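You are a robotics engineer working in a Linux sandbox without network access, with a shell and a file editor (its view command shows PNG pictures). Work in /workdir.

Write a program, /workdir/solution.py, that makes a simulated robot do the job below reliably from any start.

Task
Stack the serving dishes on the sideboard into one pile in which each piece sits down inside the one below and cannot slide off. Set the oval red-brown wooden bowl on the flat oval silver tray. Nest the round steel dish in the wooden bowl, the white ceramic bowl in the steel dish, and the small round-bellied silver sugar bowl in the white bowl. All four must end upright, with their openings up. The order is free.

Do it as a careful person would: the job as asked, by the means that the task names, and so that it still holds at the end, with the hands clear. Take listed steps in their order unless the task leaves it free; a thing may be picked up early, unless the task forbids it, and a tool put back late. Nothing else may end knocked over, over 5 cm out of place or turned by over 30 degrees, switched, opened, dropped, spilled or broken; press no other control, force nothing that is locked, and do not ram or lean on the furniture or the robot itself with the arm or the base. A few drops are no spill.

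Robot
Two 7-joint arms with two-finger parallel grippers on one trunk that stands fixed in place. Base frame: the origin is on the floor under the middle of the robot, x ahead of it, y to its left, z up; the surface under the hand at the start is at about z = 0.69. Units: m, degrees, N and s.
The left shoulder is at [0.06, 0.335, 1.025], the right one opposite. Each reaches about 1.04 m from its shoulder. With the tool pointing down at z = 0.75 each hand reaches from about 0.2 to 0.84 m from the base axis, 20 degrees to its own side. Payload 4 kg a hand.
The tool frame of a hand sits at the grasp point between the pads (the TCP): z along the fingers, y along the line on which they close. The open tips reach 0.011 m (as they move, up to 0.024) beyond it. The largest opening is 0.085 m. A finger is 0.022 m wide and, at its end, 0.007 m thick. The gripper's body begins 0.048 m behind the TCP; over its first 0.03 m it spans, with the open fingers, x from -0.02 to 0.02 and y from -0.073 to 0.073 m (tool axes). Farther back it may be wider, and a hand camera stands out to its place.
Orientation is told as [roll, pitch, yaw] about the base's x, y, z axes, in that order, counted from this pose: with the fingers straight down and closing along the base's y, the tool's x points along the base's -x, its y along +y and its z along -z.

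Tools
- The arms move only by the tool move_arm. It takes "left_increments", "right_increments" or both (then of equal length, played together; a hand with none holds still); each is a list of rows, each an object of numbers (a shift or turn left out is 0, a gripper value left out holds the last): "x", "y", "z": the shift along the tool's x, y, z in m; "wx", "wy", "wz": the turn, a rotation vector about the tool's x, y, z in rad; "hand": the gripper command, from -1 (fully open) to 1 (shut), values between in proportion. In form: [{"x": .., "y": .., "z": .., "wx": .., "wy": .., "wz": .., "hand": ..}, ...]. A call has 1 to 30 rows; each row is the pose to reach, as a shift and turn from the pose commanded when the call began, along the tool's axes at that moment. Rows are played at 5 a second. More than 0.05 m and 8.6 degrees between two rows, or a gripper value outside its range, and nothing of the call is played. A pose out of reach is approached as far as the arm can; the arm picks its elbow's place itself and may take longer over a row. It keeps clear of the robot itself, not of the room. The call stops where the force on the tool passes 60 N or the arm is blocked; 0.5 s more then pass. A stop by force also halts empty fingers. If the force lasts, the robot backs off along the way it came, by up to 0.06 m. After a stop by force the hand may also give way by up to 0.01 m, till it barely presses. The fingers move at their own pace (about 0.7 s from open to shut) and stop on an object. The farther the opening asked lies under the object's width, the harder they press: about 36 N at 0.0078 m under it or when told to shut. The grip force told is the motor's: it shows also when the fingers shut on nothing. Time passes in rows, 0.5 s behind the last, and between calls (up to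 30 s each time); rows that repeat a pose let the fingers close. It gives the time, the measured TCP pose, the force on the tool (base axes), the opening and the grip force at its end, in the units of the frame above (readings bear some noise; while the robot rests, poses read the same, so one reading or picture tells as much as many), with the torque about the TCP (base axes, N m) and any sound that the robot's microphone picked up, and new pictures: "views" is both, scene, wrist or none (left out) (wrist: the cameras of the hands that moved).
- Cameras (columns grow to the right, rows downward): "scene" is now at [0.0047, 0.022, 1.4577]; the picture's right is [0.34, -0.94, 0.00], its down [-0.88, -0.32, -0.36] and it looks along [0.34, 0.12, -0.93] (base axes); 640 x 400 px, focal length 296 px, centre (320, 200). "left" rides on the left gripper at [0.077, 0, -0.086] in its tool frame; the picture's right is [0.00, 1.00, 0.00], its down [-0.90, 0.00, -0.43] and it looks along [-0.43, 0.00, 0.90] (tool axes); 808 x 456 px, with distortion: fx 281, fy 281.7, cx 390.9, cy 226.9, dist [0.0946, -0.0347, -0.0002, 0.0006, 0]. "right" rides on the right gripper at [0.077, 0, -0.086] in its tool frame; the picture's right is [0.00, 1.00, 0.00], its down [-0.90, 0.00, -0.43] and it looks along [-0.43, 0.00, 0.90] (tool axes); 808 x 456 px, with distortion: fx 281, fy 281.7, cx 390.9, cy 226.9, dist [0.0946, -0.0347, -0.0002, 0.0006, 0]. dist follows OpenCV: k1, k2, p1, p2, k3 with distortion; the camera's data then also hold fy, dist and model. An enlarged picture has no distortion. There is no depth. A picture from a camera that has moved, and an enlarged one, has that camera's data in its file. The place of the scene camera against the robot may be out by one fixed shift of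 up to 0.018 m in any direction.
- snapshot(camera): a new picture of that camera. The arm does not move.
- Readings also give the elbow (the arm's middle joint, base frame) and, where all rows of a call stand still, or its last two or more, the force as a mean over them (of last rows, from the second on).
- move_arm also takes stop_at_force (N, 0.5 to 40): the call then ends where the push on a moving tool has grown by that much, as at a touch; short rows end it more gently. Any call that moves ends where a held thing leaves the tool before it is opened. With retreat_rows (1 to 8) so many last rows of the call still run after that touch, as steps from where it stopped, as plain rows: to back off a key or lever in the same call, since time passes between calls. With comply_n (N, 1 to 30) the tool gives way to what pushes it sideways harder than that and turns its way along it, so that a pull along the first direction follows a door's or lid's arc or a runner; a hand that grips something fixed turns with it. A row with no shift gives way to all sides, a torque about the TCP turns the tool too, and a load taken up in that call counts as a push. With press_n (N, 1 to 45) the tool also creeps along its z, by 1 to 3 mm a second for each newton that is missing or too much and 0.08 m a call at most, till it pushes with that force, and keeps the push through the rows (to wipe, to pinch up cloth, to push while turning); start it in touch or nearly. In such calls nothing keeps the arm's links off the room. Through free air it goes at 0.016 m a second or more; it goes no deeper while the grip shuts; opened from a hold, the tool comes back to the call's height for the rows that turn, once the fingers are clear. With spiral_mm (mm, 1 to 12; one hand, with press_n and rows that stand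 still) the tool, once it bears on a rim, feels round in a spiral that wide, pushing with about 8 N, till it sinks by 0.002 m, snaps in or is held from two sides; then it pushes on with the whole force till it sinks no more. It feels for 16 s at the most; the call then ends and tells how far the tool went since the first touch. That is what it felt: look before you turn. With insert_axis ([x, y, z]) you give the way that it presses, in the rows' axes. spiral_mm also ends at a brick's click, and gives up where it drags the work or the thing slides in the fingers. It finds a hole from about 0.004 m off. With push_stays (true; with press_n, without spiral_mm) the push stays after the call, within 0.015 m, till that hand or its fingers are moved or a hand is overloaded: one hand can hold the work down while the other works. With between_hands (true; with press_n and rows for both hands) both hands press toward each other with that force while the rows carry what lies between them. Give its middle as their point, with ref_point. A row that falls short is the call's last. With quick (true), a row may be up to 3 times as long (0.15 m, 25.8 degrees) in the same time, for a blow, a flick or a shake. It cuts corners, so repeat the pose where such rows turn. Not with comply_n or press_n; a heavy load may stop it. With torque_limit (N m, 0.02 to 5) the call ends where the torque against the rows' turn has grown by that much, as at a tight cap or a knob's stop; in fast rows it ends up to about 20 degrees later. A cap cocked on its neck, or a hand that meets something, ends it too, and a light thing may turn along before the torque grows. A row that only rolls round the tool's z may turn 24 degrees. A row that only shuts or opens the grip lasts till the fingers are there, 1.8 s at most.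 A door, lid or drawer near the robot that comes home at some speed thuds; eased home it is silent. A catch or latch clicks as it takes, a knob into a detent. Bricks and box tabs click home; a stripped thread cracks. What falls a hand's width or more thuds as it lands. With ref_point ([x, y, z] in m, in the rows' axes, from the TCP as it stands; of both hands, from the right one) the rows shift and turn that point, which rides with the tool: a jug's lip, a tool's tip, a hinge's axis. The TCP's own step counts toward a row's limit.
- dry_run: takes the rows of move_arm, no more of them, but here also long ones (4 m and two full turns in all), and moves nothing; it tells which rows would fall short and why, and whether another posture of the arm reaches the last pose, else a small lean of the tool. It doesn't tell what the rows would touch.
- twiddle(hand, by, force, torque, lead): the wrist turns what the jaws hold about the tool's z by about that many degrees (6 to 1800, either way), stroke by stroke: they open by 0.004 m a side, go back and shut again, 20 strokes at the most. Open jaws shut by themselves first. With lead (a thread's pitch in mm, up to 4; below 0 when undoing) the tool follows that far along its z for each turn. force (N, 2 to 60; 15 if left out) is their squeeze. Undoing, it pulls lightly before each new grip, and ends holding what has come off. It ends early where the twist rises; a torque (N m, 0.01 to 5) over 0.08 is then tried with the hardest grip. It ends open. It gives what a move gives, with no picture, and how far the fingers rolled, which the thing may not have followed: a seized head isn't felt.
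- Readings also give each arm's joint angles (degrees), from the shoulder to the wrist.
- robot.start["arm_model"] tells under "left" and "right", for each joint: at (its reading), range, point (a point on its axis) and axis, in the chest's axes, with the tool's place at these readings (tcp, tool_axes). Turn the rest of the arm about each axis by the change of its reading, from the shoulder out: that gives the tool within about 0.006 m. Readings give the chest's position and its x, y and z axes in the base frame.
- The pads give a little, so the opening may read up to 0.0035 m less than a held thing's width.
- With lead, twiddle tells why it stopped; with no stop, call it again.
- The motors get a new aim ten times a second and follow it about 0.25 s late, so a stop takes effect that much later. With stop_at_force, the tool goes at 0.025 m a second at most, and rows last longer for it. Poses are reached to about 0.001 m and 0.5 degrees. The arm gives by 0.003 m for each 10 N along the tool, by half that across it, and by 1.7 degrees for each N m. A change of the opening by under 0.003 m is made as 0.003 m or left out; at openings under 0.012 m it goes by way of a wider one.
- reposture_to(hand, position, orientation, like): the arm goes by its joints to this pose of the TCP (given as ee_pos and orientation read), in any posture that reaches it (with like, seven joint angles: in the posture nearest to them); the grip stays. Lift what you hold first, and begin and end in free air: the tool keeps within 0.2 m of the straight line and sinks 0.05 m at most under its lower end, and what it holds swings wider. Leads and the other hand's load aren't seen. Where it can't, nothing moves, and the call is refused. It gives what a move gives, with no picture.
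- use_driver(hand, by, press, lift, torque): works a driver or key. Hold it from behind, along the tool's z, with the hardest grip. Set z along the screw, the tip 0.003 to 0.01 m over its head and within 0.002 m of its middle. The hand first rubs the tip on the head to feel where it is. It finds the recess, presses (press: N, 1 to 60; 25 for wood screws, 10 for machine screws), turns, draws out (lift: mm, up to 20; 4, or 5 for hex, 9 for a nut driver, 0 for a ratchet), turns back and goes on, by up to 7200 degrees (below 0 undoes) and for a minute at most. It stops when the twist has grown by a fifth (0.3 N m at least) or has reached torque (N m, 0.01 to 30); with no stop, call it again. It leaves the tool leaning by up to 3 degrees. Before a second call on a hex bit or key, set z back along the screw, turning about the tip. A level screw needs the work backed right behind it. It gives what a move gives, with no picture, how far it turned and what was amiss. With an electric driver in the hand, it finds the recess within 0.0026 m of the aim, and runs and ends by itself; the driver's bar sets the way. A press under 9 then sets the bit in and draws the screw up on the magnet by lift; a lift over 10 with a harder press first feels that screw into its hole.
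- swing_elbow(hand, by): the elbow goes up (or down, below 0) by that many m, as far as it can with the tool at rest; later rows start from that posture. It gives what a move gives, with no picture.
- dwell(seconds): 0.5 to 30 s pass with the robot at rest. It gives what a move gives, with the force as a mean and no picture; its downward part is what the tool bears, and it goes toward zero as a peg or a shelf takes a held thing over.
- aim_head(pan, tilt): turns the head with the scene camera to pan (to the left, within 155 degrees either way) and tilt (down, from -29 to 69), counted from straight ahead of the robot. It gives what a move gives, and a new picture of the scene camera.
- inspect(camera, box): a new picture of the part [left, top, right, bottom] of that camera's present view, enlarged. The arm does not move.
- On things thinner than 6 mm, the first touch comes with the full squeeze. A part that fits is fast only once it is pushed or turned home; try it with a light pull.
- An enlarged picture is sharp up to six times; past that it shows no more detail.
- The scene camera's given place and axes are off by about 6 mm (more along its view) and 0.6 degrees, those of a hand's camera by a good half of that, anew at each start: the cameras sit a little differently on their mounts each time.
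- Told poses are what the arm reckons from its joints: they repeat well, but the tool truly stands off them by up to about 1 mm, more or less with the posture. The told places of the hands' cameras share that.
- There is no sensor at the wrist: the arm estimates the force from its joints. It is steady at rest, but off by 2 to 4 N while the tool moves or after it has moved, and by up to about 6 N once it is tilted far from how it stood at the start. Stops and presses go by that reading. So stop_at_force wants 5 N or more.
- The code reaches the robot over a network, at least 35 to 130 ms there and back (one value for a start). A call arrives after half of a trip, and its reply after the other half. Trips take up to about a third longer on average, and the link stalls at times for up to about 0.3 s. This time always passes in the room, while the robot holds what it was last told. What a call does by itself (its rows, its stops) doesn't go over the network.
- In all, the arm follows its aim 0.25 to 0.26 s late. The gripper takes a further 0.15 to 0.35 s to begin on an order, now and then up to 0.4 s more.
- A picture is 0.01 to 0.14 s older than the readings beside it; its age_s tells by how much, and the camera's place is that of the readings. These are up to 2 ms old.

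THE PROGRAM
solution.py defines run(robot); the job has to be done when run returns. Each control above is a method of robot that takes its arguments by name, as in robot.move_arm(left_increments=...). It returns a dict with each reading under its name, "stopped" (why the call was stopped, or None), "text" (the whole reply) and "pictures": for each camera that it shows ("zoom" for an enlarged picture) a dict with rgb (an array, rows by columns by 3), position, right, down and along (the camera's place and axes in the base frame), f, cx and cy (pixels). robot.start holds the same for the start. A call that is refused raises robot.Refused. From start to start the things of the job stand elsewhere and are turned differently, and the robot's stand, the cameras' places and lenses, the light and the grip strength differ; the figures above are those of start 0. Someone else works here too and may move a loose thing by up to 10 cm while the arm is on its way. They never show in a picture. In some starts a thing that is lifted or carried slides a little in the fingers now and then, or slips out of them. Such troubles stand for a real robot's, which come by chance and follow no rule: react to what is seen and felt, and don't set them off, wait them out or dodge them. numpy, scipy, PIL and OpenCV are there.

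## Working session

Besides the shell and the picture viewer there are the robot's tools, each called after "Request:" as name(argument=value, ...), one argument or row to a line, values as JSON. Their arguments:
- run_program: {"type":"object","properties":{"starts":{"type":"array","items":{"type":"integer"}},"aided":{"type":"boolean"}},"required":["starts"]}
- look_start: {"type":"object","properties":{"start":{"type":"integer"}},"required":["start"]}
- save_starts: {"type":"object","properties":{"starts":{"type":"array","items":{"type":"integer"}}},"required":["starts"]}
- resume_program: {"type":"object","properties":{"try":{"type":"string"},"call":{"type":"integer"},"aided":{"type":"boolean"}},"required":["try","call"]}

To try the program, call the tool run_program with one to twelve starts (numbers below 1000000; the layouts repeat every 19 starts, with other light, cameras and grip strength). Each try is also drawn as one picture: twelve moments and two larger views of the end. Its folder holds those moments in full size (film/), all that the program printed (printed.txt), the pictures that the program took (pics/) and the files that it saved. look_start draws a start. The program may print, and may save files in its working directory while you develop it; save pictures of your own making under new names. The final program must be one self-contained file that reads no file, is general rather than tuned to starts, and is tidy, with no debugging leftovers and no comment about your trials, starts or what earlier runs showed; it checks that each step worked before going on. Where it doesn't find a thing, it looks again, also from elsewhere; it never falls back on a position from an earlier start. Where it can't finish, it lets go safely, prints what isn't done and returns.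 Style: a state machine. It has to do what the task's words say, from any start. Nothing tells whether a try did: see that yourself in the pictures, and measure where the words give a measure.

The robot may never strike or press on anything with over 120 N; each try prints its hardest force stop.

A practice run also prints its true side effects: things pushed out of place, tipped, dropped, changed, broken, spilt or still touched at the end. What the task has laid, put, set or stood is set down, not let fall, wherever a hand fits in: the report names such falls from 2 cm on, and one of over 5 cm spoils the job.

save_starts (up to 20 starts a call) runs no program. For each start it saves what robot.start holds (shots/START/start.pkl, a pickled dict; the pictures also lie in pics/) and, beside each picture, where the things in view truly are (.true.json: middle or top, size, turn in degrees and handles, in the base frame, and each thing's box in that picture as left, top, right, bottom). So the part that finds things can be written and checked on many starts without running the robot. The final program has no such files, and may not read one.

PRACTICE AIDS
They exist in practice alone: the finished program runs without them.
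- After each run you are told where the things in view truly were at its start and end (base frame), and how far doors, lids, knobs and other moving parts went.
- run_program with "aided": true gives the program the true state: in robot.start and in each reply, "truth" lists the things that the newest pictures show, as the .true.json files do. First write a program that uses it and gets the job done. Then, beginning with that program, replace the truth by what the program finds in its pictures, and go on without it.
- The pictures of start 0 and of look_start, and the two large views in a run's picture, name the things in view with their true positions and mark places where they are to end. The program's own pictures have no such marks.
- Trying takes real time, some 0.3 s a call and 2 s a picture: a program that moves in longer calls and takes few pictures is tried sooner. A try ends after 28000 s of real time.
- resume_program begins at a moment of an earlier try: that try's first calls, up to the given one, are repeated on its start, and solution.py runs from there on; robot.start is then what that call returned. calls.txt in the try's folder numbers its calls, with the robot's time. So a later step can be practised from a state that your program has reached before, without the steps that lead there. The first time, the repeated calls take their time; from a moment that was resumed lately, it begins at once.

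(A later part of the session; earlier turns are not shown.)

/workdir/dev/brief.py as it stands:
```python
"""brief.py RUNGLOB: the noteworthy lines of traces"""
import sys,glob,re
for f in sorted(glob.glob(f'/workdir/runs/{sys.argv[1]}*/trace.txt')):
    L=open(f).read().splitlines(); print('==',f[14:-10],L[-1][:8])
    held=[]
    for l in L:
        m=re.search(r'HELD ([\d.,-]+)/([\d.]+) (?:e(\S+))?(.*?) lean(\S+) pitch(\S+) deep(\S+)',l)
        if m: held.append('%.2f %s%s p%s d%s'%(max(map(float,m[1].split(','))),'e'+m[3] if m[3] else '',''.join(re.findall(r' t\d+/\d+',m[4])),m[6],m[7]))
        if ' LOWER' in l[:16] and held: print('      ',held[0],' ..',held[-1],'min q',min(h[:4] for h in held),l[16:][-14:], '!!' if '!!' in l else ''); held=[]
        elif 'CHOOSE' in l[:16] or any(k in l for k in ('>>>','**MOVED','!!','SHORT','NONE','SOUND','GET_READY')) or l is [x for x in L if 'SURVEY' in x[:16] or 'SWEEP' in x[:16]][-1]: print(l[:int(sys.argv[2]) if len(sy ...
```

Request:
run_program(
  starts=[38,29,30,31,32,33,34,35,36],
  aided=true,
)

```text
start 38: the program ran to its end; ended at 322 s after 150 calls; force stops 0; side effects: none; picture: runs/013_start38/film.png
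truly, at the start (base frame, m): wooden bowl middle [0.444, 0.001, 0.719], turned -98.0 degrees; silver tray middle [0.431, 0.326, 0.695], turned -92.0 degrees; steel parts dish middle [0.375, -0.277, 0.711], turned -81.0 degrees; wooden bowl top [0.444, 0.001, 0.698], turned -98.0 degrees; water bowl middle [0.622, -0.306, 0.719], turned 88.0 degrees; parts dish top [0.375, -0.277, 0.704], turned -81.0 degrees; silver sugar bowl middle [0.415, 0.549, 0.729], turned -150.0 degrees; water bowl top [0.622, -0.306, 0.695], turned 88.0 degrees; sealed napkin carton middle [0.587, 0.235, 0.764], turned -87.0 degrees; top left small parts cabinet drawer middle [0.609, -0.524, 0.938], slid to 0.0 (shut 0.0, open 0.125); napkin stand middle [0.588, 0.24, 0.767], turned -87.0 degrees; pepper shaker middle [0.602, -0.18, 0.734], turned -90.0 degrees; second left small parts cabinet drawer middle [0.609, -0.524, 0.865], slid to 0.0 (shut 0.0, open 0.125); salt shaker middle [0.614, -0.131, 0.734], turned -90.0 degrees; third left small parts cabinet drawer middle [0.609, -0.524, 0.792], slid to 0.0 (shut 0.0, open 0.125); candle lantern middle [0.65, 0.003, 0.792], turned -86.0 degrees
truly, at the end (base frame, m): wooden bowl middle [0.43, 0.326, 0.722], turned -93.0 degrees; silver tray middle [0.431, 0.326, 0.695], turned -92.0 degrees; steel parts dish middle [0.431, 0.327, 0.739], turned -81.0 degrees; wooden bowl top [0.43, 0.326, 0.701], turned -93.0 degrees; water bowl middle [0.43, 0.327, 0.764], turned 117.0 degrees; parts dish top [0.431, 0.327, 0.732], turned -81.0 degrees; silver sugar bowl middle [0.425, 0.332, 0.779], turned -147.0 degrees; water bowl top [0.429, 0.327, 0.74], turned 117.0 degrees; top left small parts cabinet drawer middle [0.609, -0.524, 0.938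], slid to 0.0 (shut 0.0, open 0.125); moth sticker middle [0.365, 0.145, 0.691], its own corners [[0.36, 0.191, 0.69], [0.32, 0.133, 0.69], [0.369, 0.099, 0.69], [0.409, 0.156, 0.69]], 100% lying open; sealed napkin carton middle [0.587, 0.235, 0.764], turned -87.0 degrees; second left small parts cabinet drawer middle [0.609, -0.524, 0.865], slid to 0.0 (shut 0.0, open 0.125); loudspeaker middle [0.599, 0.514, 0.825], turned -93.0 degrees
truly, parts that move: top left small parts cabinet drawer slides from 0 (shut) to 125 (open) mm: 0 at the start, 0 to 0 on the way, 0 at the end; second left small parts cabinet drawer slides from 0 (shut) to 125 (open) mm: 0 at the start, 0 to 0 on the way, 0 at the end; third left small parts cabinet drawer slides from 0 (shut) to 125 (open) mm: 0 at the start, 0 to 0 on the way, 0 at the end; bottom left small parts cabinet drawer slides from 0 (shut) to 125 (open) mm: 0 at the start, 0 to 0 on the way, 0 at the end; second second small parts cabinet drawer slides from 0 (shut) to 125 (open) mm: 0 at the start, 0 to 0 on the way, 0 at the end; speaker volume knob turns from 0 (shut) to 270 (open) degrees: 0 at the start, 0 to 0 on the way, 0 at the end; second third small parts cabinet drawer slides from 0 (shut) to 125 (open) mm: 0 at the start, 0 to 0 on the way, 0 at the end; third second small parts cabinet drawer slides from 0 (shut) to 125 (open) mm: 0 at the start, 0 to 0 on the way, 0 at the end
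The pile is complete.

start 29: the program ran to its end; ended at 335 s after 157 calls; force stops 0; side effects: none; picture: runs/013_start29/film.png
truly, at the start (base frame, m): wooden bowl middle [0.394, -0.149, 0.719], turned -98.0 degrees; silver tray middle [0.381, 0.176, 0.695], turned -92.0 degrees; steel parts dish middle [0.36, -0.565, 0.711], turned -58.0 degrees; wooden bowl top [0.394, -0.149, 0.698], turned -98.0 degrees; water bowl middle [0.611, -0.493, 0.719], turned 23.0 degrees; parts dish top [0.36, -0.565, 0.704], turned -58.0 degrees; silver sugar bowl middle [0.348, 0.423, 0.729], turned 131.0 degrees; water bowl top [0.611, -0.493, 0.695], turned 23.0 degrees; top left small parts cabinet drawer middle [0.559, -0.675, 0.938], slid to 0.0 (shut 0.0, open 0.125); second left small parts cabinet drawer middle [0.559, -0.675, 0.865], slid to 0.0 (shut 0.0, open 0.125); candle lantern middle [0.6, -0.147, 0.792], turned -86.0 degrees; sealed napkin carton middle [0.538, 0.085, 0.764], turned -87.0 degrees; pillar candle middle [0.6, -0.147, 0.751], turned -90.0 degrees; third left small parts cabinet drawer middle [0.559, -0.675, 0.792], slid to 0.0 (shut 0.0, open 0.125); top second small parts cabinet drawer middle [0.559, -0.772, 0.938], slid to 0.0 (shut 0.0, open 0.125); napkin stand middle [0.538, 0.09, 0.767], turned -87.0 degrees
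truly, at the end (base frame, m): wooden bowl middle [0.384, 0.178, 0.722], turned -87.0 degrees; silver tray middle [0.381, 0.176, 0.695], turned -92.0 degrees; steel parts dish middle [0.384, 0.177, 0.736], turned -37.0 degrees; water bowl middle [0.384, 0.175, 0.76], turned 95.0 degrees; parts dish top [0.384, 0.177, 0.729], turned -37.0 degrees; silver sugar bowl middle [0.375, 0.176, 0.775], turned 139.0 degrees; water bowl top [0.384, 0.176, 0.736], turned 95.0 degrees; loudspeaker middle [0.549, 0.364, 0.825], turned -93.0 degrees; speaker volume knob middle [0.455, 0.399, 0.736], turned to 0.0 degrees (shut 0.0, open 270.0); pepper shaker middle [0.552, -0.331, 0.734], turned -90.0 degrees; salt shaker middle [0.564, -0.281, 0.734], turned -90.0 degrees
truly, parts that move: top left small parts cabinet drawer slides from 0 (shut) to 125 (open) mm: 0 at the start, 0 to 0 on the way, 0 at the end; second left small parts cabinet drawer slides from 0 (shut) to 125 (open) mm: 0 at the start, 0 to 0 on the way, 0 at the end; third left small parts cabinet drawer slides from 0 (shut) to 125 (open) mm: 0 at the start, 0 to 0 on the way, 0 at the end; top second small parts cabinet drawer slides from 0 (shut) to 125 (open) mm: 0 at the start, 0 to 0 on the way, 0 at the end; speaker volume knob turns from 0 (shut) to 270 (open) degrees: 0 at the start, 0 to 0 on the way, 0 at the end; second second small parts cabinet drawer slides from 0 (shut) to 125 (open) mm: 0 at the start, 0 to 0 on the way, 0 at the end; top third small parts cabinet drawer slides from 0 (shut) to 125 (open) mm: 0 at the start, 0 to 0 on the way, 0 at the end; top sideboard drawer slides from 0 (shut) to 300 (open) mm: 0 at the start, 0 to 0 on the way, 0 at the end
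The pile is complete.

start 30: the program ran to its end; ended at 334 s after 153 calls; force stops 0; side effects: none; picture: runs/013_start30/film.png
truly, at the start (base frame, m): wooden bowl middle [0.371, -0.197, 0.719], turned 0.0 degrees; silver tray middle [0.326, 0.238, 0.695], turned -89.0 degrees; steel parts dish middle [0.317, -0.465, 0.711], turned -89.0 degrees; wooden bowl top [0.371, -0.197, 0.698], turned 0.0 degrees; water bowl middle [0.596, -0.544, 0.719], turned 50.0 degrees; parts dish top [0.317, -0.465, 0.704], turned -89.0 degrees; silver sugar bowl middle [0.32, 0.446, 0.729], turned 174.0 degrees; water bowl top [0.596, -0.544, 0.695], turned 50.0 degrees; top left small parts cabinet drawer middle [0.559, -0.675, 0.938], slid to 0.0 (shut 0.0, open 0.125); second left small parts cabinet drawer middle [0.559, -0.675, 0.865], slid to 0.0 (shut 0.0, open 0.125); sealed napkin carton middle [0.538, 0.085, 0.764], turned -87.0 degrees; top second small parts cabinet drawer middle [0.559, -0.772, 0.938], slid to 0.0 (shut 0.0, open 0.125); moth sticker middle [0.315, -0.005, 0.691], its own corners [[0.31, 0.041, 0.69], [0.27, -0.017, 0.69], [0.319, -0.051, 0.69], [0.359, 0.006, 0.69]], 100% lying open; napkin stand middle [0.538, 0.09, 0.767], turned -87.0 degrees; third left small parts cabinet drawer middle [0.559, -0.675, 0.792], slid to 0.0 (shut 0.0, open 0.125); second second small parts cabinet drawer middle [0.559, -0.772, 0.865], slid to 0.0 (shut 0.0, open 0.125)
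truly, at the end (base frame, m): wooden bowl middle [0.325, 0.241, 0.722], turned 92.0 degrees; silver tray middle [0.326, 0.238, 0.695], turned -89.0 degrees; steel parts dish middle [0.325, 0.239, 0.737], turned -87.0 degrees; wooden bowl top [0.325, 0.241, 0.701], turned 92.0 degrees; water bowl middle [0.324, 0.241, 0.762], turned -157.0 degrees; parts dish top [0.325, 0.239, 0.73], turned -87.0 degrees; silver sugar bowl middle [0.318, 0.241, 0.777], turned -177.0 degrees; water bowl top [0.324, 0.24, 0.738], turned -157.0 degrees; loudspeaker middle [0.549, 0.364, 0.825], turned -93.0 degrees; speaker volume knob middle [0.455, 0.399, 0.736], turned to 0.0 degrees (shut 0.0, open 270.0); pepper shaker middle [0.552, -0.331, 0.734], turned -90.0 degrees; salt shaker middle [0.564, -0.281, 0.734], turned -90.0 degrees
truly, parts that move: top left small parts cabinet drawer slides from 0 (shut) to 125 (open) mm: 0 at the start, 0 to 0 on the way, 0 at the end; second left small parts cabinet drawer slides from 0 (shut) to 125 (open) mm: 0 at the start, 0 to 0 on the way, 0 at the end; top second small parts cabinet drawer slides from 0 (shut) to 125 (open) mm: 0 at the start, 0 to 0 on the way, 0 at the end; third left small parts cabinet drawer slides from 0 (shut) to 125 (open) mm: 0 at the start, 0 to 0 on the way, 0 at the end; second second small parts cabinet drawer slides from 0 (shut) to 125 (open) mm: 0 at the start, 0 to 0 on the way, 0 at the end; speaker volume knob turns from 0 (shut) to 270 (open) degrees: 0 at the start, 0 to 0 on the way, 0 at the end; top third small parts cabinet drawer slides from 0 (shut) to 125 (open) mm: 0 at the start, 0 to 0 on the way, 0 at the end; third second small parts cabinet drawer slides from 0 (shut) to 125 (open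) mm: 0 at the start, 0 to 0 on the way, 0 at the end
The pile is complete.

start 31: the program ran to its end; ended at 320 s after 155 calls; force stops 0; side effects: none; picture: runs/013_start31/film.png
truly, at the start (base frame, m): wooden bowl middle [0.355, -0.168, 0.719], turned 68.0 degrees; silver tray middle [0.322, 0.167, 0.696], turned 85.0 degrees; steel parts dish middle [0.361, -0.528, 0.711], turned -3.0 degrees; wooden bowl top [0.355, -0.168, 0.698], turned 68.0 degrees; water bowl middle [0.607, -0.462, 0.719], turned -79.0 degrees; parts dish top [0.361, -0.528, 0.704], turned -3.0 degrees; silver sugar bowl middle [0.339, 0.494, 0.729], turned -67.0 degrees; water bowl top [0.607, -0.462, 0.695], turned -79.0 degrees; top left small parts cabinet drawer middle [0.559, -0.625, 0.938], slid to 0.0 (shut 0.0, open 0.125); second left small parts cabinet drawer middle [0.559, -0.625, 0.865], slid to 0.0 (shut 0.0, open 0.125); top second small parts cabinet drawer middle [0.559, -0.722, 0.938], slid to 0.0 (shut 0.0, open 0.125); second second small parts cabinet drawer middle [0.559, -0.722, 0.865], slid to 0.0 (shut 0.0, open 0.125); third left small parts cabinet drawer middle [0.559, -0.625, 0.792], slid to 0.0 (shut 0.0, open 0.125); sealed napkin carton middle [0.538, 0.135, 0.764], turned -87.0 degrees; moth sticker middle [0.315, 0.045, 0.69], its own corners [[0.31, 0.091, 0.69], [0.27, 0.033, 0.69], [0.319, -0.001, 0.69], [0.359, 0.056, 0.69]], 100% lying open; candle lantern middle [0.6, -0.097, 0.792], turned -86.0 degrees
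truly, at the end (base frame, m): wooden bowl middle [0.311, 0.16, 0.722], turned 69.0 degrees; silver tray middle [0.303, 0.161, 0.695], turned 74.0 degrees; steel parts dish middle [0.311, 0.159, 0.736], turned -116.0 degrees; wooden bowl top [0.311, 0.16, 0.701], turned 69.0 degrees; water bowl middle [0.31, 0.158, 0.759], turned -38.0 degrees; parts dish top [0.311, 0.16, 0.729], turned -116.0 degrees; silver sugar bowl middle [0.313, 0.148, 0.772], turned -66.0 degrees; water bowl top [0.311, 0.159, 0.734], turned -38.0 degrees; loudspeaker middle [0.549, 0.414, 0.825], turned -93.0 degrees; speaker volume knob middle [0.455, 0.449, 0.736], turned to 0.0 degrees (shut 0.0, open 270.0); sealed napkin carton middle [0.538, 0.135, 0.764], turned -87.0 degrees; pepper shaker middle [0.552, -0.281, 0.734], turned -90.0 degrees; top left small parts cabinet drawer middle [0.559, -0.625, 0.938], slid to 0.0 (shut 0.0, open 0.125); salt shaker middle [0.564, -0.231, 0.734], turned -90.0 degrees
truly, parts that move: top left small parts cabinet drawer slides from 0 (shut) to 125 (open) mm: 0 at the start, 0 to 0 on the way, 0 at the end; second left small parts cabinet drawer slides from 0 (shut) to 125 (open) mm: 0 at the start, 0 to 0 on the way, 0 at the end; top second small parts cabinet drawer slides from 0 (shut) to 125 (open) mm: 0 at the start, 0 to 0 on the way, 0 at the end; second second small parts cabinet drawer slides from 0 (shut) to 125 (open) mm: 0 at the start, 0 to 0 on the way, 0 at the end; third left small parts cabinet drawer slides from 0 (shut) to 125 (open) mm: 0 at the start, 0 to 0 on the way, 0 at the end; top third small parts cabinet drawer slides from 0 (shut) to 125 (open) mm: 0 at the start, 0 to 0 on the way, 0 at the end; third second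 small parts cabinet drawer slides from 0 (shut) to 125 (open) mm: 0 at the start, 0 to 0 on the way, 0 at the end; speaker volume knob turns from 0 (shut) to 270 (open) degrees: 0 at the start, 0 to 0 on the way, 0 at the end
The pile is complete.

start 32: the program ran to its end; ended at 384 s after 177 calls; force stops 0; side effects: none; picture: runs/013_start32/film.png
truly, at the start (base frame, m): wooden bowl middle [0.394, -0.199, 0.719], turned -98.0 degrees; silver tray middle [0.381, 0.126, 0.695], turned -92.0 degrees; steel parts dish middle [0.37, -0.47, 0.711], turned -90.0 degrees; wooden bowl top [0.394, -0.199, 0.698], turned -98.0 degrees; water bowl middle [0.544, -0.536, 0.719], turned -86.0 degrees; parts dish top [0.37, -0.47, 0.704], turned -90.0 degrees; silver sugar bowl middle [0.382, 0.464, 0.729], turned 177.0 degrees; water bowl top [0.544, -0.536, 0.695], turned -86.0 degrees; top left small parts cabinet drawer middle [0.559, -0.725, 0.938], slid to 0.0 (shut 0.0, open 0.125); second left small parts cabinet drawer middle [0.559, -0.725, 0.865], slid to 0.0 (shut 0.0, open 0.125); top second small parts cabinet drawer middle [0.559, -0.822, 0.938], slid to 0.0 (shut 0.0, open 0.125); sealed napkin carton middle [0.537, 0.035, 0.764], turned -87.0 degrees; third left small parts cabinet drawer middle [0.559, -0.725, 0.792], slid to 0.0 (shut 0.0, open 0.125); moth sticker middle [0.315, -0.055, 0.691], its own corners [[0.31, -0.009, 0.69], [0.27, -0.067, 0.69], [0.319, -0.101, 0.69], [0.359, -0.044, 0.69]], 100% lying open; second second small parts cabinet drawer middle [0.559, -0.822, 0.865], slid to 0.0 (shut 0.0, open 0.125); napkin stand middle [0.538, 0.04, 0.767], turned -87.0 degrees
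truly, at the end (base frame, m): wooden bowl middle [0.384, 0.13, 0.722], turned -85.0 degrees; silver tray middle [0.381, 0.126, 0.695], turned -92.0 degrees; steel parts dish middle [0.384, 0.133, 0.738], turned -100.0 degrees; wooden bowl top [0.384, 0.13, 0.701], turned -85.0 degrees; water bowl middle [0.384, 0.134, 0.761], turned -22.0 degrees; parts dish top [0.384, 0.133, 0.731], turned -100.0 degrees; silver sugar bowl middle [0.377, 0.135, 0.775], turned -179.0 degrees; water bowl top [0.384, 0.133, 0.736], turned -22.0 degrees; loudspeaker middle [0.549, 0.314, 0.825], turned -93.0 degrees; speaker volume knob middle [0.455, 0.349, 0.736], turned to 0.0 degrees (shut 0.0, open 270.0); pepper shaker middle [0.552, -0.381, 0.734], turned -90.0 degrees; salt shaker middle [0.564, -0.331, 0.734], turned -90.0 degrees
truly, parts that move: top left small parts cabinet drawer slides from 0 (shut) to 125 (open) mm: 0 at the start, 0 to 0 on the way, 0 at the end; second left small parts cabinet drawer slides from 0 (shut) to 125 (open) mm: 0 at the start, 0 to 0 on the way, 0 at the end; top second small parts cabinet drawer slides from 0 (shut) to 125 (open) mm: 0 at the start, 0 to 0 on the way, 0 at the end; third left small parts cabinet drawer slides from 0 (shut) to 125 (open) mm: 0 at the start, 0 to 0 on the way, 0 at the end; second second small parts cabinet drawer slides from 0 (shut) to 125 (open) mm: 0 at the start, 0 to 0 on the way, 0 at the end; third second small parts cabinet drawer slides from 0 (shut) to 125 (open) mm: 0 at the start, 0 to 0 on the way, 0 at the end; bottom left small parts cabinet drawer slides from 0 (shut) to 125 (open) mm: 0 at the start, 0 to 0 on the way, 0 at the end; speaker volume knob turns from 0 (shut) to 270 (open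) degrees: 0 at the start, 0 to 0 on the way, 0 at the end
The wooden bowl slipped out.
The pile is complete.

start 33: the program ran to its end; ended at 328 s after 151 calls; force stops 0; side effects: none; picture: runs/013_start33/film.png
truly, at the start (base frame, m): wooden bowl middle [0.335, -0.174, 0.719], turned -86.0 degrees; silver tray middle [0.381, 0.176, 0.695], turned -92.0 degrees; steel parts dish middle [0.339, -0.466, 0.711], turned 66.0 degrees; wooden bowl top [0.335, -0.174, 0.698], turned -86.0 degrees; water bowl middle [0.529, -0.48, 0.719], turned -87.0 degrees; parts dish top [0.339, -0.466, 0.704], turned 66.0 degrees; silver sugar bowl middle [0.363, 0.427, 0.729], turned 43.0 degrees; water bowl top [0.529, -0.48, 0.695], turned -87.0 degrees; top left small parts cabinet drawer middle [0.559, -0.675, 0.938], slid to 0.0 (shut 0.0, open 0.125); second left small parts cabinet drawer middle [0.559, -0.675, 0.865], slid to 0.0 (shut 0.0, open 0.125); top second small parts cabinet drawer middle [0.559, -0.772, 0.938], slid to 0.0 (shut 0.0, open 0.125); second second small parts cabinet drawer middle [0.559, -0.772, 0.865], slid to 0.0 (shut 0.0, open 0.125); third left small parts cabinet drawer middle [0.559, -0.675, 0.792], slid to 0.0 (shut 0.0, open 0.125); third second small parts cabinet drawer middle [0.559, -0.772, 0.792], slid to 0.0 (shut 0.0, open 0.125); top third small parts cabinet drawer middle [0.559, -0.869, 0.938], slid to 0.0 (shut 0.0, open 0.125); sealed napkin carton middle [0.538, 0.085, 0.764], turned -87.0 degrees
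truly, at the end (base frame, m): wooden bowl middle [0.382, 0.176, 0.722], turned -94.0 degrees; silver tray middle [0.381, 0.176, 0.695], turned -92.0 degrees; steel parts dish middle [0.382, 0.176, 0.737], turned 64.0 degrees; water bowl middle [0.381, 0.177, 0.761], turned -61.0 degrees; parts dish top [0.382, 0.176, 0.73], turned 64.0 degrees; silver sugar bowl middle [0.391, 0.177, 0.775], turned 38.0 degrees; water bowl top [0.381, 0.177, 0.736], turned -61.0 degrees; loudspeaker middle [0.549, 0.364, 0.825], turned -93.0 degrees; speaker volume knob middle [0.455, 0.399, 0.736], turned to 0.0 degrees (shut 0.0, open 270.0); pepper shaker middle [0.552, -0.331, 0.734], turned -90.0 degrees; salt shaker middle [0.564, -0.281, 0.734], turned -90.0 degrees
truly, parts that move: top left small parts cabinet drawer slides from 0 (shut) to 125 (open) mm: 0 at the start, 0 to 0 on the way, 0 at the end; second left small parts cabinet drawer slides from 0 (shut) to 125 (open) mm: 0 at the start, 0 to 0 on the way, 0 at the end; top second small parts cabinet drawer slides from 0 (shut) to 125 (open) mm: 0 at the start, 0 to 0 on the way, 0 at the end; second second small parts cabinet drawer slides from 0 (shut) to 125 (open) mm: 0 at the start, 0 to 0 on the way, 0 at the end; third left small parts cabinet drawer slides from 0 (shut) to 125 (open) mm: 0 at the start, 0 to 0 on the way, 0 at the end; third second small parts cabinet drawer slides from 0 (shut) to 125 (open) mm: 0 at the start, 0 to 0 on the way, 0 at the end; top third small parts cabinet drawer slides from 0 (shut) to 125 (open) mm: 0 at the start, 0 to 0 on the way, 0 at the end; speaker volume knob turns from 0 (shut) to 270 (open) degrees: 0 at the start, 0 to 0 on the way, 0 at the end
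The pile is complete.

start 34: the program ran to its end; ended at 337 s after 153 calls; force stops 0; side effects: none; picture: runs/013_start34/film.png
truly, at the start (base frame, m): wooden bowl middle [0.394, -0.199, 0.719], turned -98.0 degrees; silver tray middle [0.381, 0.126, 0.695], turned -92.0 degrees; steel parts dish middle [0.355, -0.511, 0.711], turned -125.0 degrees; wooden bowl top [0.394, -0.199, 0.698], turned -98.0 degrees; water bowl middle [0.588, -0.566, 0.719], turned 145.0 degrees; parts dish top [0.355, -0.511, 0.704], turned -125.0 degrees; silver sugar bowl middle [0.348, 0.427, 0.729], turned 59.0 degrees; water bowl top [0.588, -0.566, 0.695], turned 145.0 degrees; top left small parts cabinet drawer middle [0.559, -0.724, 0.938], slid to 0.0 (shut 0.0, open 0.125); second left small parts cabinet drawer middle [0.559, -0.724, 0.865], slid to 0.0 (shut 0.0, open 0.125); third left small parts cabinet drawer middle [0.559, -0.724, 0.792], slid to 0.0 (shut 0.0, open 0.125); sealed napkin carton middle [0.537, 0.035, 0.764], turned -87.0 degrees; top second small parts cabinet drawer middle [0.559, -0.821, 0.938], slid to 0.0 (shut 0.0, open 0.125); moth sticker middle [0.315, -0.055, 0.691], its own corners [[0.31, -0.009, 0.69], [0.27, -0.067, 0.69], [0.319, -0.101, 0.69], [0.359, -0.044, 0.69]], 100% lying open; second second small parts cabinet drawer middle [0.559, -0.821, 0.865], slid to 0.0 (shut 0.0, open 0.125); napkin stand middle [0.538, 0.04, 0.767], turned -87.0 degrees
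truly, at the end (base frame, m): wooden bowl middle [0.377, 0.123, 0.722], turned -93.0 degrees; silver tray middle [0.381, 0.126, 0.695], turned -92.0 degrees; steel parts dish middle [0.377, 0.121, 0.738], turned -130.0 degrees; water bowl middle [0.378, 0.122, 0.762], turned 124.0 degrees; parts dish top [0.377, 0.121, 0.731], turned -130.0 degrees; silver sugar bowl middle [0.384, 0.129, 0.776], turned 62.0 degrees; water bowl top [0.378, 0.122, 0.738], turned 124.0 degrees; loudspeaker middle [0.549, 0.314, 0.825], turned -93.0 degrees; speaker volume knob middle [0.455, 0.349, 0.736], turned to 0.0 degrees (shut 0.0, open 270.0); pepper shaker middle [0.552, -0.38, 0.734], turned -90.0 degrees; salt shaker middle [0.564, -0.331, 0.734], turned -90.0 degrees
truly, parts that move: top left small parts cabinet drawer slides from 0 (shut) to 125 (open) mm: 0 at the start, 0 to 0 on the way, 0 at the end; second left small parts cabinet drawer slides from 0 (shut) to 125 (open) mm: 0 at the start, 0 to 0 on the way, 0 at the end; third left small parts cabinet drawer slides from 0 (shut) to 125 (open) mm: 0 at the start, 0 to 0 on the way, 0 at the end; top second small parts cabinet drawer slides from 0 (shut) to 125 (open) mm: 0 at the start, 0 to 0 on the way, 0 at the end; second second small parts cabinet drawer slides from 0 (shut) to 125 (open) mm: 0 at the start, 0 to 0 on the way, 0 at the end; bottom left small parts cabinet drawer slides from 0 (shut) to 125 (open) mm: 0 at the start, 0 to 0 on the way, 0 at the end; speaker volume knob turns from 0 (shut) to 270 (open) degrees: 0 at the start, 0 to 0 on the way, 0 at the end; top sideboard drawer slides from 0 (shut) to 300 (open) mm: 0 at the start, 0 to 0 on the way, 0 at the end
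The pile is complete.

start 35: the program ran to its end; ended at 308 s after 150 calls; force stops 0; side effects: none; picture: runs/013_start35/film.png
truly, at the start (base frame, m): wooden bowl middle [0.436, 0.01, 0.719], turned -87.0 degrees; silver tray middle [0.431, 0.326, 0.695], turned -92.0 degrees; steel parts dish middle [0.408, -0.309, 0.711], turned 7.0 degrees; wooden bowl top [0.436, 0.01, 0.698], turned -87.0 degrees; water bowl middle [0.597, -0.379, 0.719], turned 170.0 degrees; parts dish top [0.408, -0.309, 0.704], turned 7.0 degrees; silver sugar bowl middle [0.427, 0.557, 0.729], turned -125.0 degrees; water bowl top [0.597, -0.379, 0.695], turned 170.0 degrees; sealed napkin carton middle [0.587, 0.235, 0.764], turned -87.0 degrees; top left small parts cabinet drawer middle [0.609, -0.524, 0.938], slid to 0.0 (shut 0.0, open 0.125); candle lantern middle [0.65, 0.003, 0.792], turned -86.0 degrees; pillar candle middle [0.65, 0.003, 0.751], turned -90.0 degrees; napkin stand middle [0.588, 0.24, 0.767], turned -87.0 degrees; second left small parts cabinet drawer middle [0.609, -0.524, 0.865], slid to 0.0 (shut 0.0, open 0.125); moth sticker middle [0.365, 0.145, 0.691], its own corners [[0.36, 0.191, 0.69], [0.32, 0.133, 0.69], [0.369, 0.099, 0.69], [0.409, 0.156, 0.69]], 100% lying open; third left small parts cabinet drawer middle [0.609, -0.524, 0.792], slid to 0.0 (shut 0.0, open 0.125)
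truly, at the end (base frame, m): wooden bowl middle [0.43, 0.324, 0.722], turned -94.0 degrees; silver tray middle [0.431, 0.326, 0.695], turned -92.0 degrees; steel parts dish middle [0.43, 0.325, 0.738], turned -2.0 degrees; wooden bowl top [0.43, 0.324, 0.701], turned -94.0 degrees; water bowl middle [0.43, 0.325, 0.761], turned -80.0 degrees; parts dish top [0.43, 0.325, 0.731], turned -2.0 degrees; silver sugar bowl middle [0.429, 0.32, 0.775], turned -125.0 degrees; water bowl top [0.43, 0.325, 0.736], turned -80.0 degrees; top left small parts cabinet drawer middle [0.609, -0.524, 0.938], slid to 0.0 (shut 0.0, open 0.125); moth sticker middle [0.365, 0.145, 0.691], its own corners [[0.36, 0.191, 0.69], [0.32, 0.133, 0.69], [0.369, 0.099, 0.69], [0.409, 0.156, 0.69]], 100% lying open; sealed napkin carton middle [0.587, 0.235, 0.764], turned -87.0 degrees; second left small parts cabinet drawer middle [0.609, -0.524, 0.865], slid to 0.0 (shut 0.0, open 0.125); loudspeaker middle [0.599, 0.514, 0.825], turned -93.0 degrees
truly, parts that move: top left small parts cabinet drawer slides from 0 (shut) to 125 (open) mm: 0 at the start, 0 to 0 on the way, 0 at the end; second left small parts cabinet drawer slides from 0 (shut) to 125 (open) mm: 0 at the start, 0 to 0 on the way, 0 at the end; third left small parts cabinet drawer slides from 0 (shut) to 125 (open) mm: 0 at the start, 0 to 0 on the way, 0 at the end; top second small parts cabinet drawer slides from 0 (shut) to 125 (open) mm: 0 at the start, 0 to 0 on the way, 0 at the end; second second small parts cabinet drawer slides from 0 (shut) to 125 (open) mm: 0 at the start, 0 to 0 on the way, 0 at the end; speaker volume knob turns from 0 (shut) to 270 (open) degrees: 0 at the start, 0 to 0 on the way,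 0 at the end; top third small parts cabinet drawer slides from 0 (shut) to 125 (open) mm: 0 at the start, 0 to 0 on the way, 0 at the end; second third small parts cabinet drawer slides from 0 (shut) to 125 (open) mm: 0 at the start, 0 to 0 on the way, 0 at the end
The pile is complete.

start 36: the program ran to its end; ended at 337 s after 150 calls; force stops 0; side effects: none; picture: runs/013_start36/film.png
truly, at the start (base frame, m): wooden bowl middle [0.425, -0.311, 0.719], turned -89.0 degrees; silver tray middle [0.431, 0.126, 0.695], turned -92.0 degrees; steel parts dish middle [0.429, -0.581, 0.711], turned -3.0 degrees; wooden bowl top [0.425, -0.311, 0.698], turned -89.0 degrees; water bowl middle [0.619, -0.591, 0.719], turned -82.0 degrees; parts dish top [0.429, -0.581, 0.704], turned -3.0 degrees; silver sugar bowl middle [0.382, 0.353, 0.729], turned 40.0 degrees; water bowl top [0.619, -0.591, 0.695], turned -82.0 degrees; top left small parts cabinet drawer middle [0.609, -0.725, 0.938], slid to 0.0 (shut 0.0, open 0.125); second left small parts cabinet drawer middle [0.609, -0.725, 0.865], slid to 0.0 (shut 0.0, open 0.125); third left small parts cabinet drawer middle [0.609, -0.725, 0.792], slid to 0.0 (shut 0.0, open 0.125); top second small parts cabinet drawer middle [0.609, -0.822, 0.938], slid to 0.0 (shut 0.0, open 0.125); second second small parts cabinet drawer middle [0.609, -0.822, 0.865], slid to 0.0 (shut 0.0, open 0.125); bottom left small parts cabinet drawer middle [0.609, -0.725, 0.719], slid to 0.0 (shut 0.0, open 0.125); third second small parts cabinet drawer middle [0.609, -0.822, 0.792], slid to 0.0 (shut 0.0, open 0.125); moth sticker middle [0.365, -0.055, 0.691], its own corners [[0.36, -0.009, 0.69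], [0.32, -0.067, 0.69], [0.369, -0.101, 0.69], [0.409, -0.044, 0.69]], 100% lying open
truly, at the end (base frame, m): wooden bowl middle [0.434, 0.127, 0.722], turned -91.0 degrees; silver tray middle [0.431, 0.126, 0.695], turned -92.0 degrees; steel parts dish middle [0.434, 0.125, 0.738], turned 22.0 degrees; water bowl middle [0.434, 0.127, 0.764], turned -42.0 degrees; silver sugar bowl middle [0.444, 0.128, 0.779], turned 44.0 degrees; loudspeaker middle [0.599, 0.314, 0.825], turned -93.0 degrees; speaker volume knob middle [0.505, 0.349, 0.736], turned to 0.0 degrees (shut 0.0, open 270.0)
truly, parts that move: top left small parts cabinet drawer slides from 0 (shut) to 125 (open) mm: 0 at the start, 0 to 0 on the way, 0 at the end; second left small parts cabinet drawer slides from 0 (shut) to 125 (open) mm: 0 at the start, 0 to 0 on the way, 0 at the end; third left small parts cabinet drawer slides from 0 (shut) to 125 (open) mm: 0 at the start, 0 to 0 on the way, 0 at the end; top second small parts cabinet drawer slides from 0 (shut) to 125 (open) mm: 0 at the start, 0 to 0 on the way, 0 at the end; second second small parts cabinet drawer slides from 0 (shut) to 125 (open) mm: 0 at the start, 0 to 0 on the way, 0 at the end; bottom left small parts cabinet drawer slides from 0 (shut) to 125 (open) mm: 0 at the start, 0 to 0 on the way, 0 at the end; third second small parts cabinet drawer slides from 0 (shut) to 125 (open) mm: 0 at the start, 0 to 0 on the way, 0 at the end; speaker volume knob turns from 0 (shut) to 270 (open) degrees: 0 at the start, 0 to 0 on the way, 0 at the end
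The pile is complete.
```

```bash
cd /workdir; python dev/brief.py 013 170 | grep -v CHOOSE; head -12 runs/013_start31/trace.txt | cut -c1-260;  head -22 runs/013_start32/trace.txt | cut -c1-260
```

```text
== 013_start29 157 335s
       1.30 e-1,-4,2 t2/0 p2 d26  .. 1.31 e-1,-2,-1 t1/0 p-0 d25 min q 1.19 w0.0052 Fz-2 
       1.09 e-1,2,0 t0/1 p-0 d21  .. 1.40 e0,0,1 t2/2 p-1 d14 min q 1.09 w0.0028 Fz-2 
       0.98 e0,0,0 p-0 d25  .. 1.58 e0,1,1 t0/1 p-1 d25 min q 0.98 w0.0028 Fz2 
       0.91 e1,0,0 t2/6 p-0 d24  .. 0.93 e-1,1,-10 t4/7 p-3 d16 min q 0.91 w0.0100 Fz2 
157 335s SURVEY sugar 1.23/3.7 e2,-2,0 t0/2 y-4 | white c1.26 e0,0,0 t0/2 | steel  e0,-1,2 t0/2 | wood c0.71 e0,-1,0 y-0 | tray c1.17 e0,-1,1
== 013_start30 153 334s
       1.18 e-2,-1,1 t4/5 p1 d24  .. 1.62 e2,-3,-2 t2/1 p5 d21 min q 1.18 w0.0064 Fz-5 
       1.16 e-2,2,0 t1/1 p1 d22  .. 1.51 e-1,0,1 p0 d22 min q 1.16 w0.0028 Fz-0 
       1.40 e-1,-1,0 t1/0 p0 d24  .. 1.62 e1,0,0 p0 d25 min q 1.40 w0.0040 Fz1 
       0.87 e0,1,1 t3/5 p-0 d24  .. 1.07 e0,-1,0 t0/3 p-1 d24 min q 0.87 | w0.0096 Fz-2 !!
153 334s SURVEY sugar 1.05/3.4 0.47/3.4 0.49/2.8 0.46/3.5 1.05/3.4 e0,2,-2 t0/2 y-3 | white c1.06 e1,-2,-2 t0/2 | steel  e-1,0,1 t0/3 | wood c0.89 e-1,-2,0 y-2 | tray c1.
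== 013_start31 155 320s
       1.50 e0,0,0 t1/1 p-1 d26  .. 1.50 e-2,3,4 t2/2 p-0 d24 min q 1.49 | w0.0048 Fz-3 !!
 48 124s RELEASE **MOVED@45 silver tray [0.322, 0.167, 0.695]->[0.304, 0.164, 0.696] yaw 85.0->75.0 tilt 0
       1.34 e-1,0,0 t2/2 p-0 d21  .. 1.02 e2,10,19 t1/16 p8 d8 min q 1.02 w0.0032 Fz-0 
       1.25 e0,-2,1 p0 d25  .. 1.69 e1,0,2 p-1 d19 min q 1.25 w0.0028 Fz1 
       0.85 e-1,-1,-3 t2/6 p-0 d23  .. 0.90 e-1,1,-1 t1/4 p1 d24 min q 0.85 w0.0097 Fz-1 
155 320s SURVEY sugar 1.24/3.8 e0,-2,3 t0/4 y-0 | white c1.11 e0,-1,1 t0/4 | steel  e2,-2,2 t0/4 | wood c0.55 e3,-2,0 y6 | tray c0.54 e19,5,1
== 013_start32 177 384s
 38 112s CARRY  HELD 1.16/1.2 e2,4,-1 t3/5 y2 lean-23 pitch-2 deep24 | tray 1.80/1.0 e0,4,1 | !!@38  row 7 (right hand): the held thing left the tool; the commanded 
 38 112s CARRY  >>> The wooden bowl slipped out.
       1.16 e2,4,-1 t3/5 p-2 d24  .. 1.37 e-2,-1,-2 t3/3 p-0 d24 min q 1.16 w0.0052 Fz4 
       1.53 e-1,1,2 t1/1 p-0 d23  .. 1.12 e1,-1,0 p0 d21 min q 1.12 w0.0028 Fz0 
       1.22 e0,0,1 t1/1 p0 d24  .. 1.65 e-1,1,1 t0/1 p-1 d23 min q 1.22 | w0.0052 Fz-2 !!
       0.80 e0,1,1 t0/3 p-0 d23  .. 1.16 e1,0,4 t3/2 p-1 d23 min q 0.80  | w0.0088 Fz1 !!
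177 384s SURVEY sugar 1.18/3.9 e0,2,0 t0/2 y-13 | white c1.18 e-1,2,-1 t0/2 | steel  e0,4,0 t0/2 | wood c0.76 e0,3,0 y-2 | tray c1.25 e0,2,1
== 013_start33 151 328s
       1.25 e3,2,-1 t2/2 p0 d25  .. 1.28 e1,1,0 t1/1 p0 d26 min q 1.22 w0.0055 Fz0 
       1.27 e0,2,-2 t2/2 p-1 d21  .. 1.39 e-1,2,0 t1/0 p0 d23 min q 1.27 w0.0053 Fz0 
       1.55 e1,-1,0 p0 d25  .. 1.68 e1,0,0 t0/1 p0 d25 min q 1.55 w0.0053 Fz1 
       0.95 e-2,1,-3 t1/6 p1 d23  .. 1.15 e-1,2,-1 t3/6 p-1 d25 min q 0.95 w0.0100 Fz4 
151 328s SURVEY sugar 1.32/3.4 e0,0,0 t0/1 y5 | white c1.34 e1,0,-1 t0/1 | steel  e-1,1,1 t0/1 | wood c0.65 e-1,1,0 y2 | tray c1.23 e1,1,1
== 013_start34 153 337s
       1.16 e4,5,0 t4/5 p-2 d24  .. 1.09 e3,5,0 t1/2 p-1 d25 min q 1.09 w0.0067 Fz3 
       1.24 e-4,3,-1 t2/2 p1 d21  .. 1.45 e-2,2,0 t0/1 p0 d23 min q 1.24 w0.0032 Fz-0 
       1.74 e0,-1,0 t1/1 p0 d25  .. 1.76 e0,-1,0 t2/2 p-1 d19 min q 1.53 w0.0048 Fz1 
       1.04 e-1,0,0 t4/6 p0 d24  .. 1.06 e-1,1,0 t1/2 p1 d25 min q 1.04  | w0.0099 Fz1 !!
153 337s SURVEY sugar 1.15/3.9 e-2,0,-1 y3 | white c1.15 e0,2,-2 | steel  e-1,2,0 t0/2 | wood c0.69 e0,0,0 y1 | tray c1.23 e-1,1,1
== 013_start35 150 308s
       1.38 e-3,3,1 t1/1 p-0 d26  .. 1.64 e0,1,-1 t1/1 p-1 d23 min q 1.38 w0.0059 Fz0 
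       1.39 e-1,-1,0 t2/2 p1 d23  .. 1.56 e-2,0,-1 p4 d20 min q 1.39 w0.0027 Fz-2 
       1.37 e0,-1,0 t1/0 p1 d26  .. 1.61 e0,0,1 t0/1 p-1 d24 min q 1.37 w0.0027 Fz-0 
       0.91 e-1,-2,-1 t2/5 p-1 d23  .. 1.05 e-1,-2,1 t4/1 p0 d21 min q 0.91  | w0.0092 Fz0 !!
150 308s SURVEY sugar 1.24/2.9 e0,-3,0 y-1 | white c1.31 e-1,-1,-1 | steel  e-1,-1,0 | wood c0.80 e-1,0,0 y0 | tray c0.99 e-1,-2,1
== 013_start36 150 336s
       1.38 e1,-1,-1 t1/2 p-0 d25  .. 1.26 e-1,0,0 t0/1 p-0 d25 min q 1.26 | w0.0048 Fz-1 !!
       1.39 e0,3,0 t2/1 p-1 d22  .. 1.44 e-1,2,1 p0 d22 min q 1.39 w0.0028 Fz-1 
       1.36 e0,-1,0 t1/1 p-0 d24  .. 1.68 e1,-1,0 t0/1 p0 d25 min q 1.36 | w0.0028 Fz-3 !!
       0.86 e0,2,-3 t1/6 p0 d22  .. 1.18 e0,1,1 t3/5 p-1 d25 min q 0.86  | w0.0099 Fz0 !!
150 336s SURVEY sugar 1.28/3.9 e0,3,-4 t0/1 y1 | white c1.09 e5,-1,-4 t0/1 | steel  e0,0,0 t0/2 | wood c0.68 e0,1,0 y-3 | tray c1.39 e1,1,1
== 013_start38 150 321s
       1.32 e0,3,-1 t1/1 p-1 d26  .. 1.52 e0,2,0 t1/1 p-0 d27 min q 1.32 | w0.0064 Fz-0 !!
       1.33 e0,3,0 t2/2 p1 d22  .. 1.32 e1,2,-1 t0/2 p1 d22 min q 1.32 w0.0036 Fz0 
       1.50 e3,1,0 t1/0 p0 d24  .. 1.55 e2,2,-1 t1/1 p1 d25 min q 1.50 | w0.0053 Fz-2 !!
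       0.71 e-1,1,-1 t1/5 p0 d24  .. 0.91 e-2,4,-10 t1/5 p1 d15 min q 0.71 w0.0092 Fz0 
150 321s SURVEY sugar 1.10/2.9 0.66/3.6 0.64/2.3 0.68/2.2 1.11/2.9 e1,0,-4 t0/1 y-3 | white c0.94 e1,10,-4 t0/1 | steel  e-1,2,-1 t0/1 | wood c0.71 e1,2,0 y1 | tray c1.03
 24  60s SWEEP  sugar 1.20/4.6 1.20/4.6 0.56/7.0 e-1,0,-1 y1 | white 1.66/4.0 0.72/4.5 1.65/4.0 e2,0,0 | steel 1.66/4.5 0.64/4.3 0.61/2.2 e1,0,0 | wood 1.35/6.2 0.66/6.3 0.53/6.2 e1,0,0 y-1 | tray 1.33/6.4 0.77/4.2 0.75/5.7 e0,-1,0
 28  96s CHOOSE right wood->tray side 157->174 yaw -113->-96
 33 106s REACH  1.62/0.8 e0,-1,0 y-1 | 1.44/0.6 e1,3,0 y-1
 35 109s GRIP   w0.0048 Fz-4
 38 112s CARRY  HELD 1.50/1.1 e0,0,0 t1/1 y-1 lean-19 pitch-1 deep26 | tray 1.61/1.0 e0,0,0
 41 116s CARRY  HELD 1.49,1.49,1.44,1.34/1.1 e0,1,2 t1/1 y-0 lean-21 pitch-0 deep26 | tray 1.44/1.3 e0,1,0
 43 116s CARRY  HELD 1.42,1.46,1.49,1.50/1.2 e-2,3,4 t2/2 y1 lean-22 pitch-0 deep24 | tray 1.39/0.6 e2,-1,0
 44 120s LOWER  !!@44  row 11 (right hand): the force on the tool changed by as much as | w0.0048 Fz-3
 48 124s RELEASE **MOVED@45 silver tray [0.322, 0.167, 0.695]->[0.304, 0.164, 0.696] yaw 85.0->75.0 tilt 0
 56 142s SURVEY sugar 1.25/2.0 e-1,1,-1 y1 | white 1.37/1.1 e1,0,0 | steel 1.48/1.4 e0,1,0 | wood 1.31/3.6 e1,2,0 y2 | tray c0.85 e17,3,0
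 59 149s CHOOSE right steel->wood side 15->-105 yaw -75->-195
 64 159s REACH  1.56/0.9 e0,-2,0 | 1.39/0.8 e0,-1,0
 24  60s SWEEP  sugar 1.22/5.0 0.67/6.8 0.63/6.7 e2,1,-1 y-3 | white 1.73/4.5 0.77/4.9 0.55/2.2 e-3,1,0 | steel 1.55/4.9 0.63/4.0 0.62/7.0 e-2,2,0 | wood 1.39/6.3 0.77/6.4 0.41/2.8 e0,1,0 y-2 | tray 1.64/7.2 0.68/3.8 0.70/7.1 e0,2,1
 28  97s CHOOSE right wood->tray side 128->136 yaw -121->-113
 33 107s REACH  1.43/0.8 e-1,3,0 y-2 | 1.31/0.7 e1,-1,0 y-1
 35 110s GRIP   w0.0064 Fz-3
 38 112s CARRY  HELD 1.16/1.2 e2,4,-1 t3/5 y2 lean-23 pitch-2 deep24 | tray 1.80/1.0 e0,4,1 | !!@38  row 7 (right hand): the held thing left the tool; the commanded 
 38 112s CARRY  >>> The wooden bowl slipped out.
 49 131s SURVEY sugar 1.20/2.0 e1,2,-1 y-3 | white 1.44/1.9 e-2,2,0 | steel 1.27/1.4 e-1,3,0 | wood 1.04/3.6 1.28/3.6 0.66/3.3 0.84/3.6 e0,2,0 y-1 | tray 1.68/3.3 e0,2,1
 52 141s CHOOSE right wood->tray side 147->155 yaw -110->-102
 57 150s REACH  1.36/0.8 e0,2,0 y0 | 1.35/0.6 e2,0,0 y1
 59 154s GRIP   w0.0056 Fz-2
 62 158s CARRY  HELD 1.24/1.2 e-2,0,-3 t2/0 y-4 lean-21 pitch1 deep25 | tray 1.67/1.2 e0,3,1
 64 158s CARRY  HELD 1.33,1.37,1.36,1.35/1.2 e-2,-1,-2 t3/3 y-5 lean-19 pitch-0 deep24 | tray 1.39/0.6 e-1,5,1
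 65 162s LOWER  w0.0052 Fz4
 77 185s SURVEY sugar 1.34/2.0 e0,2,-1 y-0 | white 1.31/1.4 e-3,1,0 | steel 1.22/1.8 e-2,3,0 | wood 1.31/3.7 e0,3,0 y-2 | tray c1.29 e0,2,1
 81 198s CHOOSE left steel->wood side 105->93 yaw 15->3
 86 210s REACH  1.47/0.9 e0,-2,0 | 1.44/0.8 e0,-2,0
 88 214s GRIP   w0.0028 Fz-3
 91 220s CARRY  HELD 1.53/1.4 e-1,1,2 t1/1 lean-20 pitch-0 deep23 | wood 0.73/0.2 0.75/0.3 0.98/0.3 0.70/0.2 e0,3,0 y-2
 94 225s CARRY  HELD 1.27,1.29,1.28,1.08/1.4 e0,0,1 lean-20 pitch0 deep22 | wood 0.58/0.2 0.92/0.3 0.71/0.4 0.66/0.4 e0,3,0 y-2
 97 230s CARRY  HELD 1.36,1.33,1.34,1.16/1.4 e-1,0,1 lean-20 pitch0 deep22 | wood 1.83/0.3 1.64/0.4 0.92/0.5 1.26/0.5 e-1,0,0 y-2
 99 230s CARRY  HELD 1.12,1.09,1.09,0.98/0.9 e1,-1,0 lean-20 pitch0 deep21 | wood 0.98/0.9 0.98/0.9 0.67/0.8 0.62/0.8 e0,3,0 y-2
100 236s LOWER  w0.0028 Fz0
```

```bash
cd /workdir; cat dev/calls.py; python dev/calls.py 013_start31 38 48 'silver tray' | cut -c1-260; python dev/calls.py 013_start31 41 48 'wooden bowl' | cut -c1-260; sed -n 12,22p runs/013_start31/trace.txt | cut -c1-240
```

```text
import pickle,sys,numpy as np
log=pickle.load(open(f'/workdir/runs/{sys.argv[1]}/log.pkl','rb')); a,b=int(sys.argv[2]),int(sys.argv[3]); name=sys.argv[4] if len(sys.argv)>4 else None
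for i in range(a,min(b+1,len(log))):
    n,kw,rep=log[i]; h=next((k.split('_')[0] for k in kw if k.endswith('increments')),None)
    s=f'{i} {n} {h or kw.get("camera") or ""}'
    if n=='move_arm': s+=' %d rows t%.1f pos%s ori%s F%s w%.4f gf%s %s'%(len(kw[h+'_increments']),rep['t'],np.round(rep[h+'_ee_pos'],3).tolist(),np.round(rep[h+'_orientation']).tolist(),rep[h+'_wrist_force'],rep[h+'_grip_width'],rep[h+'_grip_force'],(rep['stopped'] or '')[:60])+(' SOUND '+str(rep['sound']) if rep.get('sound') else '')
    for t in rep.get('truth') or []:
        if name and t['name']==name and 'centre' in t: s+=' | %s yaw %s tilt %s'%(t['centre'],t.get('yaw'),t.get('tilt'))
    print(s)
38 move_arm right 9 rows t111.9 pos[0.287, 0.012, 0.773] ori[20.0, -1.0, -113.0] F[0.0, 0.4, -4.7] w0.0048 gf20.7  | [0.322, 0.167, 0.696] yaw 85.0 tilt 0
39 snapshot right | [0.322, 0.167, 0.696] yaw 85.0 tilt 0
40 snapshot left | [0.322, 0.167, 0.696] yaw 85.0 tilt 0
41 move_arm right 11 rows t115.7 pos[0.247, 0.173, 0.773] ori[21.0, -0.0, -95.0] F[0.6, -0.4, -4.8] w0.0048 gf21.5  | [0.322, 0.167, 0.696] yaw 85.0 tilt 0
42 snapshot right | [0.322, 0.167, 0.696] yaw 85.0 tilt 0
43 snapshot left | [0.322, 0.167, 0.696] yaw 85.0 tilt 0
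44 move_arm right 12 rows t119.6 pos[0.246, 0.174, 0.755] ori[23.0, 0.0, -97.0] F[0.0, 0.1, -3.2] w0.0048 gf21.3 stopped in row 11 (right hand): the force on the tool change | [0.322, 0.167, 0.695] yaw 85.0 tilt 0
45 move_arm right 3 rows t121.1 pos[0.246, 0.174, 0.754] ori[23.0, 0.0, -97.0] F[0.0, 0.2, -2.8] w0.0221 gf0.4  | [0.304, 0.164, 0.696] yaw 75.0 tilt 0
46 move_arm right 9 rows t123.5 pos[0.215, 0.177, 0.828] ori[23.0, 0.0, -97.0] F[0.5, 0.9, -2.5] w0.0221 gf0.0  | [0.305, 0.163, 0.696] yaw 76.0 tilt 0
47 snapshot right | [0.305, 0.163, 0.696] yaw 76.0 tilt 0
48 snapshot left | [0.305, 0.163, 0.696] yaw 76.0 tilt 0
41 move_arm right 11 rows t115.7 pos[0.247, 0.173, 0.773] ori[21.0, -0.0, -95.0] F[0.6, -0.4, -4.8] w0.0048 gf21.5  | [0.324, 0.165, 0.74] yaw 85.0 tilt 2
42 snapshot right | [0.324, 0.165, 0.74] yaw 85.0 tilt 2
43 snapshot left | [0.324, 0.165, 0.74] yaw 85.0 tilt 2
44 move_arm right 12 rows t119.6 pos[0.246, 0.174, 0.755] ori[23.0, 0.0, -97.0] F[0.0, 0.1, -3.2] w0.0048 gf21.3 stopped in row 11 (right hand): the force on the tool change | [0.324, 0.163, 0.725] yaw 84.0 tilt 4
45 move_arm right 3 rows t121.1 pos[0.246, 0.174, 0.754] ori[23.0, 0.0, -97.0] F[0.0, 0.2, -2.8] w0.0221 gf0.4  | [0.311, 0.159, 0.726] yaw 70.0 tilt 6
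46 move_arm right 9 rows t123.5 pos[0.215, 0.177, 0.828] ori[23.0, 0.0, -97.0] F[0.5, 0.9, -2.5] w0.0221 gf0.0  | [0.313, 0.157, 0.722] yaw 73.0 tilt 0
47 snapshot right | [0.313, 0.157, 0.722] yaw 73.0 tilt 0
48 snapshot left | [0.313, 0.157, 0.722] yaw 73.0 tilt 0
 64 159s REACH  1.56/0.9 e0,-2,0 | 1.39/0.8 e0,-1,0
 66 162s GRIP   w0.0039 Fz-3
 69 167s CARRY  HELD 1.34/1.2 e-1,0,0 t2/2 lean-20 pitch-0 deep21 | wood 1.43/0.9 e-1,2,0 y0
 72 170s CARRY  HELD 0.91,1.07,1.57,1.55/1.5 e-1,2,0 t9/9 lean-25 pitch8 deep10 | wood 1.45/0.9 e-1,3,0 y0
 75 176s CARRY  HELD 1.46,1.06,1.03,1.42/1.5 e-1,1,0 t3/2 lean-27 pitch8 deep10 | wood 1.44/1.3 e0,2,0 y2
 77 176s CARRY  HELD 1.02,0.59,0.89,0.92/1.4 e2,10,19 t1/16 lean-28 pitch8 deep8 | wood 1.06/0.8 1.10/0.9 0.84/0.8 0.56/0.8 e2,3,0 y2
 78 183s LOWER  w0.0032 Fz-0
 90 204s SURVEY sugar 0.98/3.0 1.00/3.0 1.00/3.0 0.44/3.3 0.41/2.7 e0,1,-1 y-8 | white 1.42/1.2 e1,-1,0 | steel 1.35/3.7 e1,0,1 t0/3 | wood c0.90 e2,3,0 y3 | tray c0.74 e18,6,0
 93 214s CHOOSE right white->steel side 135->180 yaw -135->-90
 98 223s REACH  1.51/0.9 e1,-1,0 | 1.24/0.8 e2,-2,0
100 226s GRIP   w0.0037 Fz-4
```

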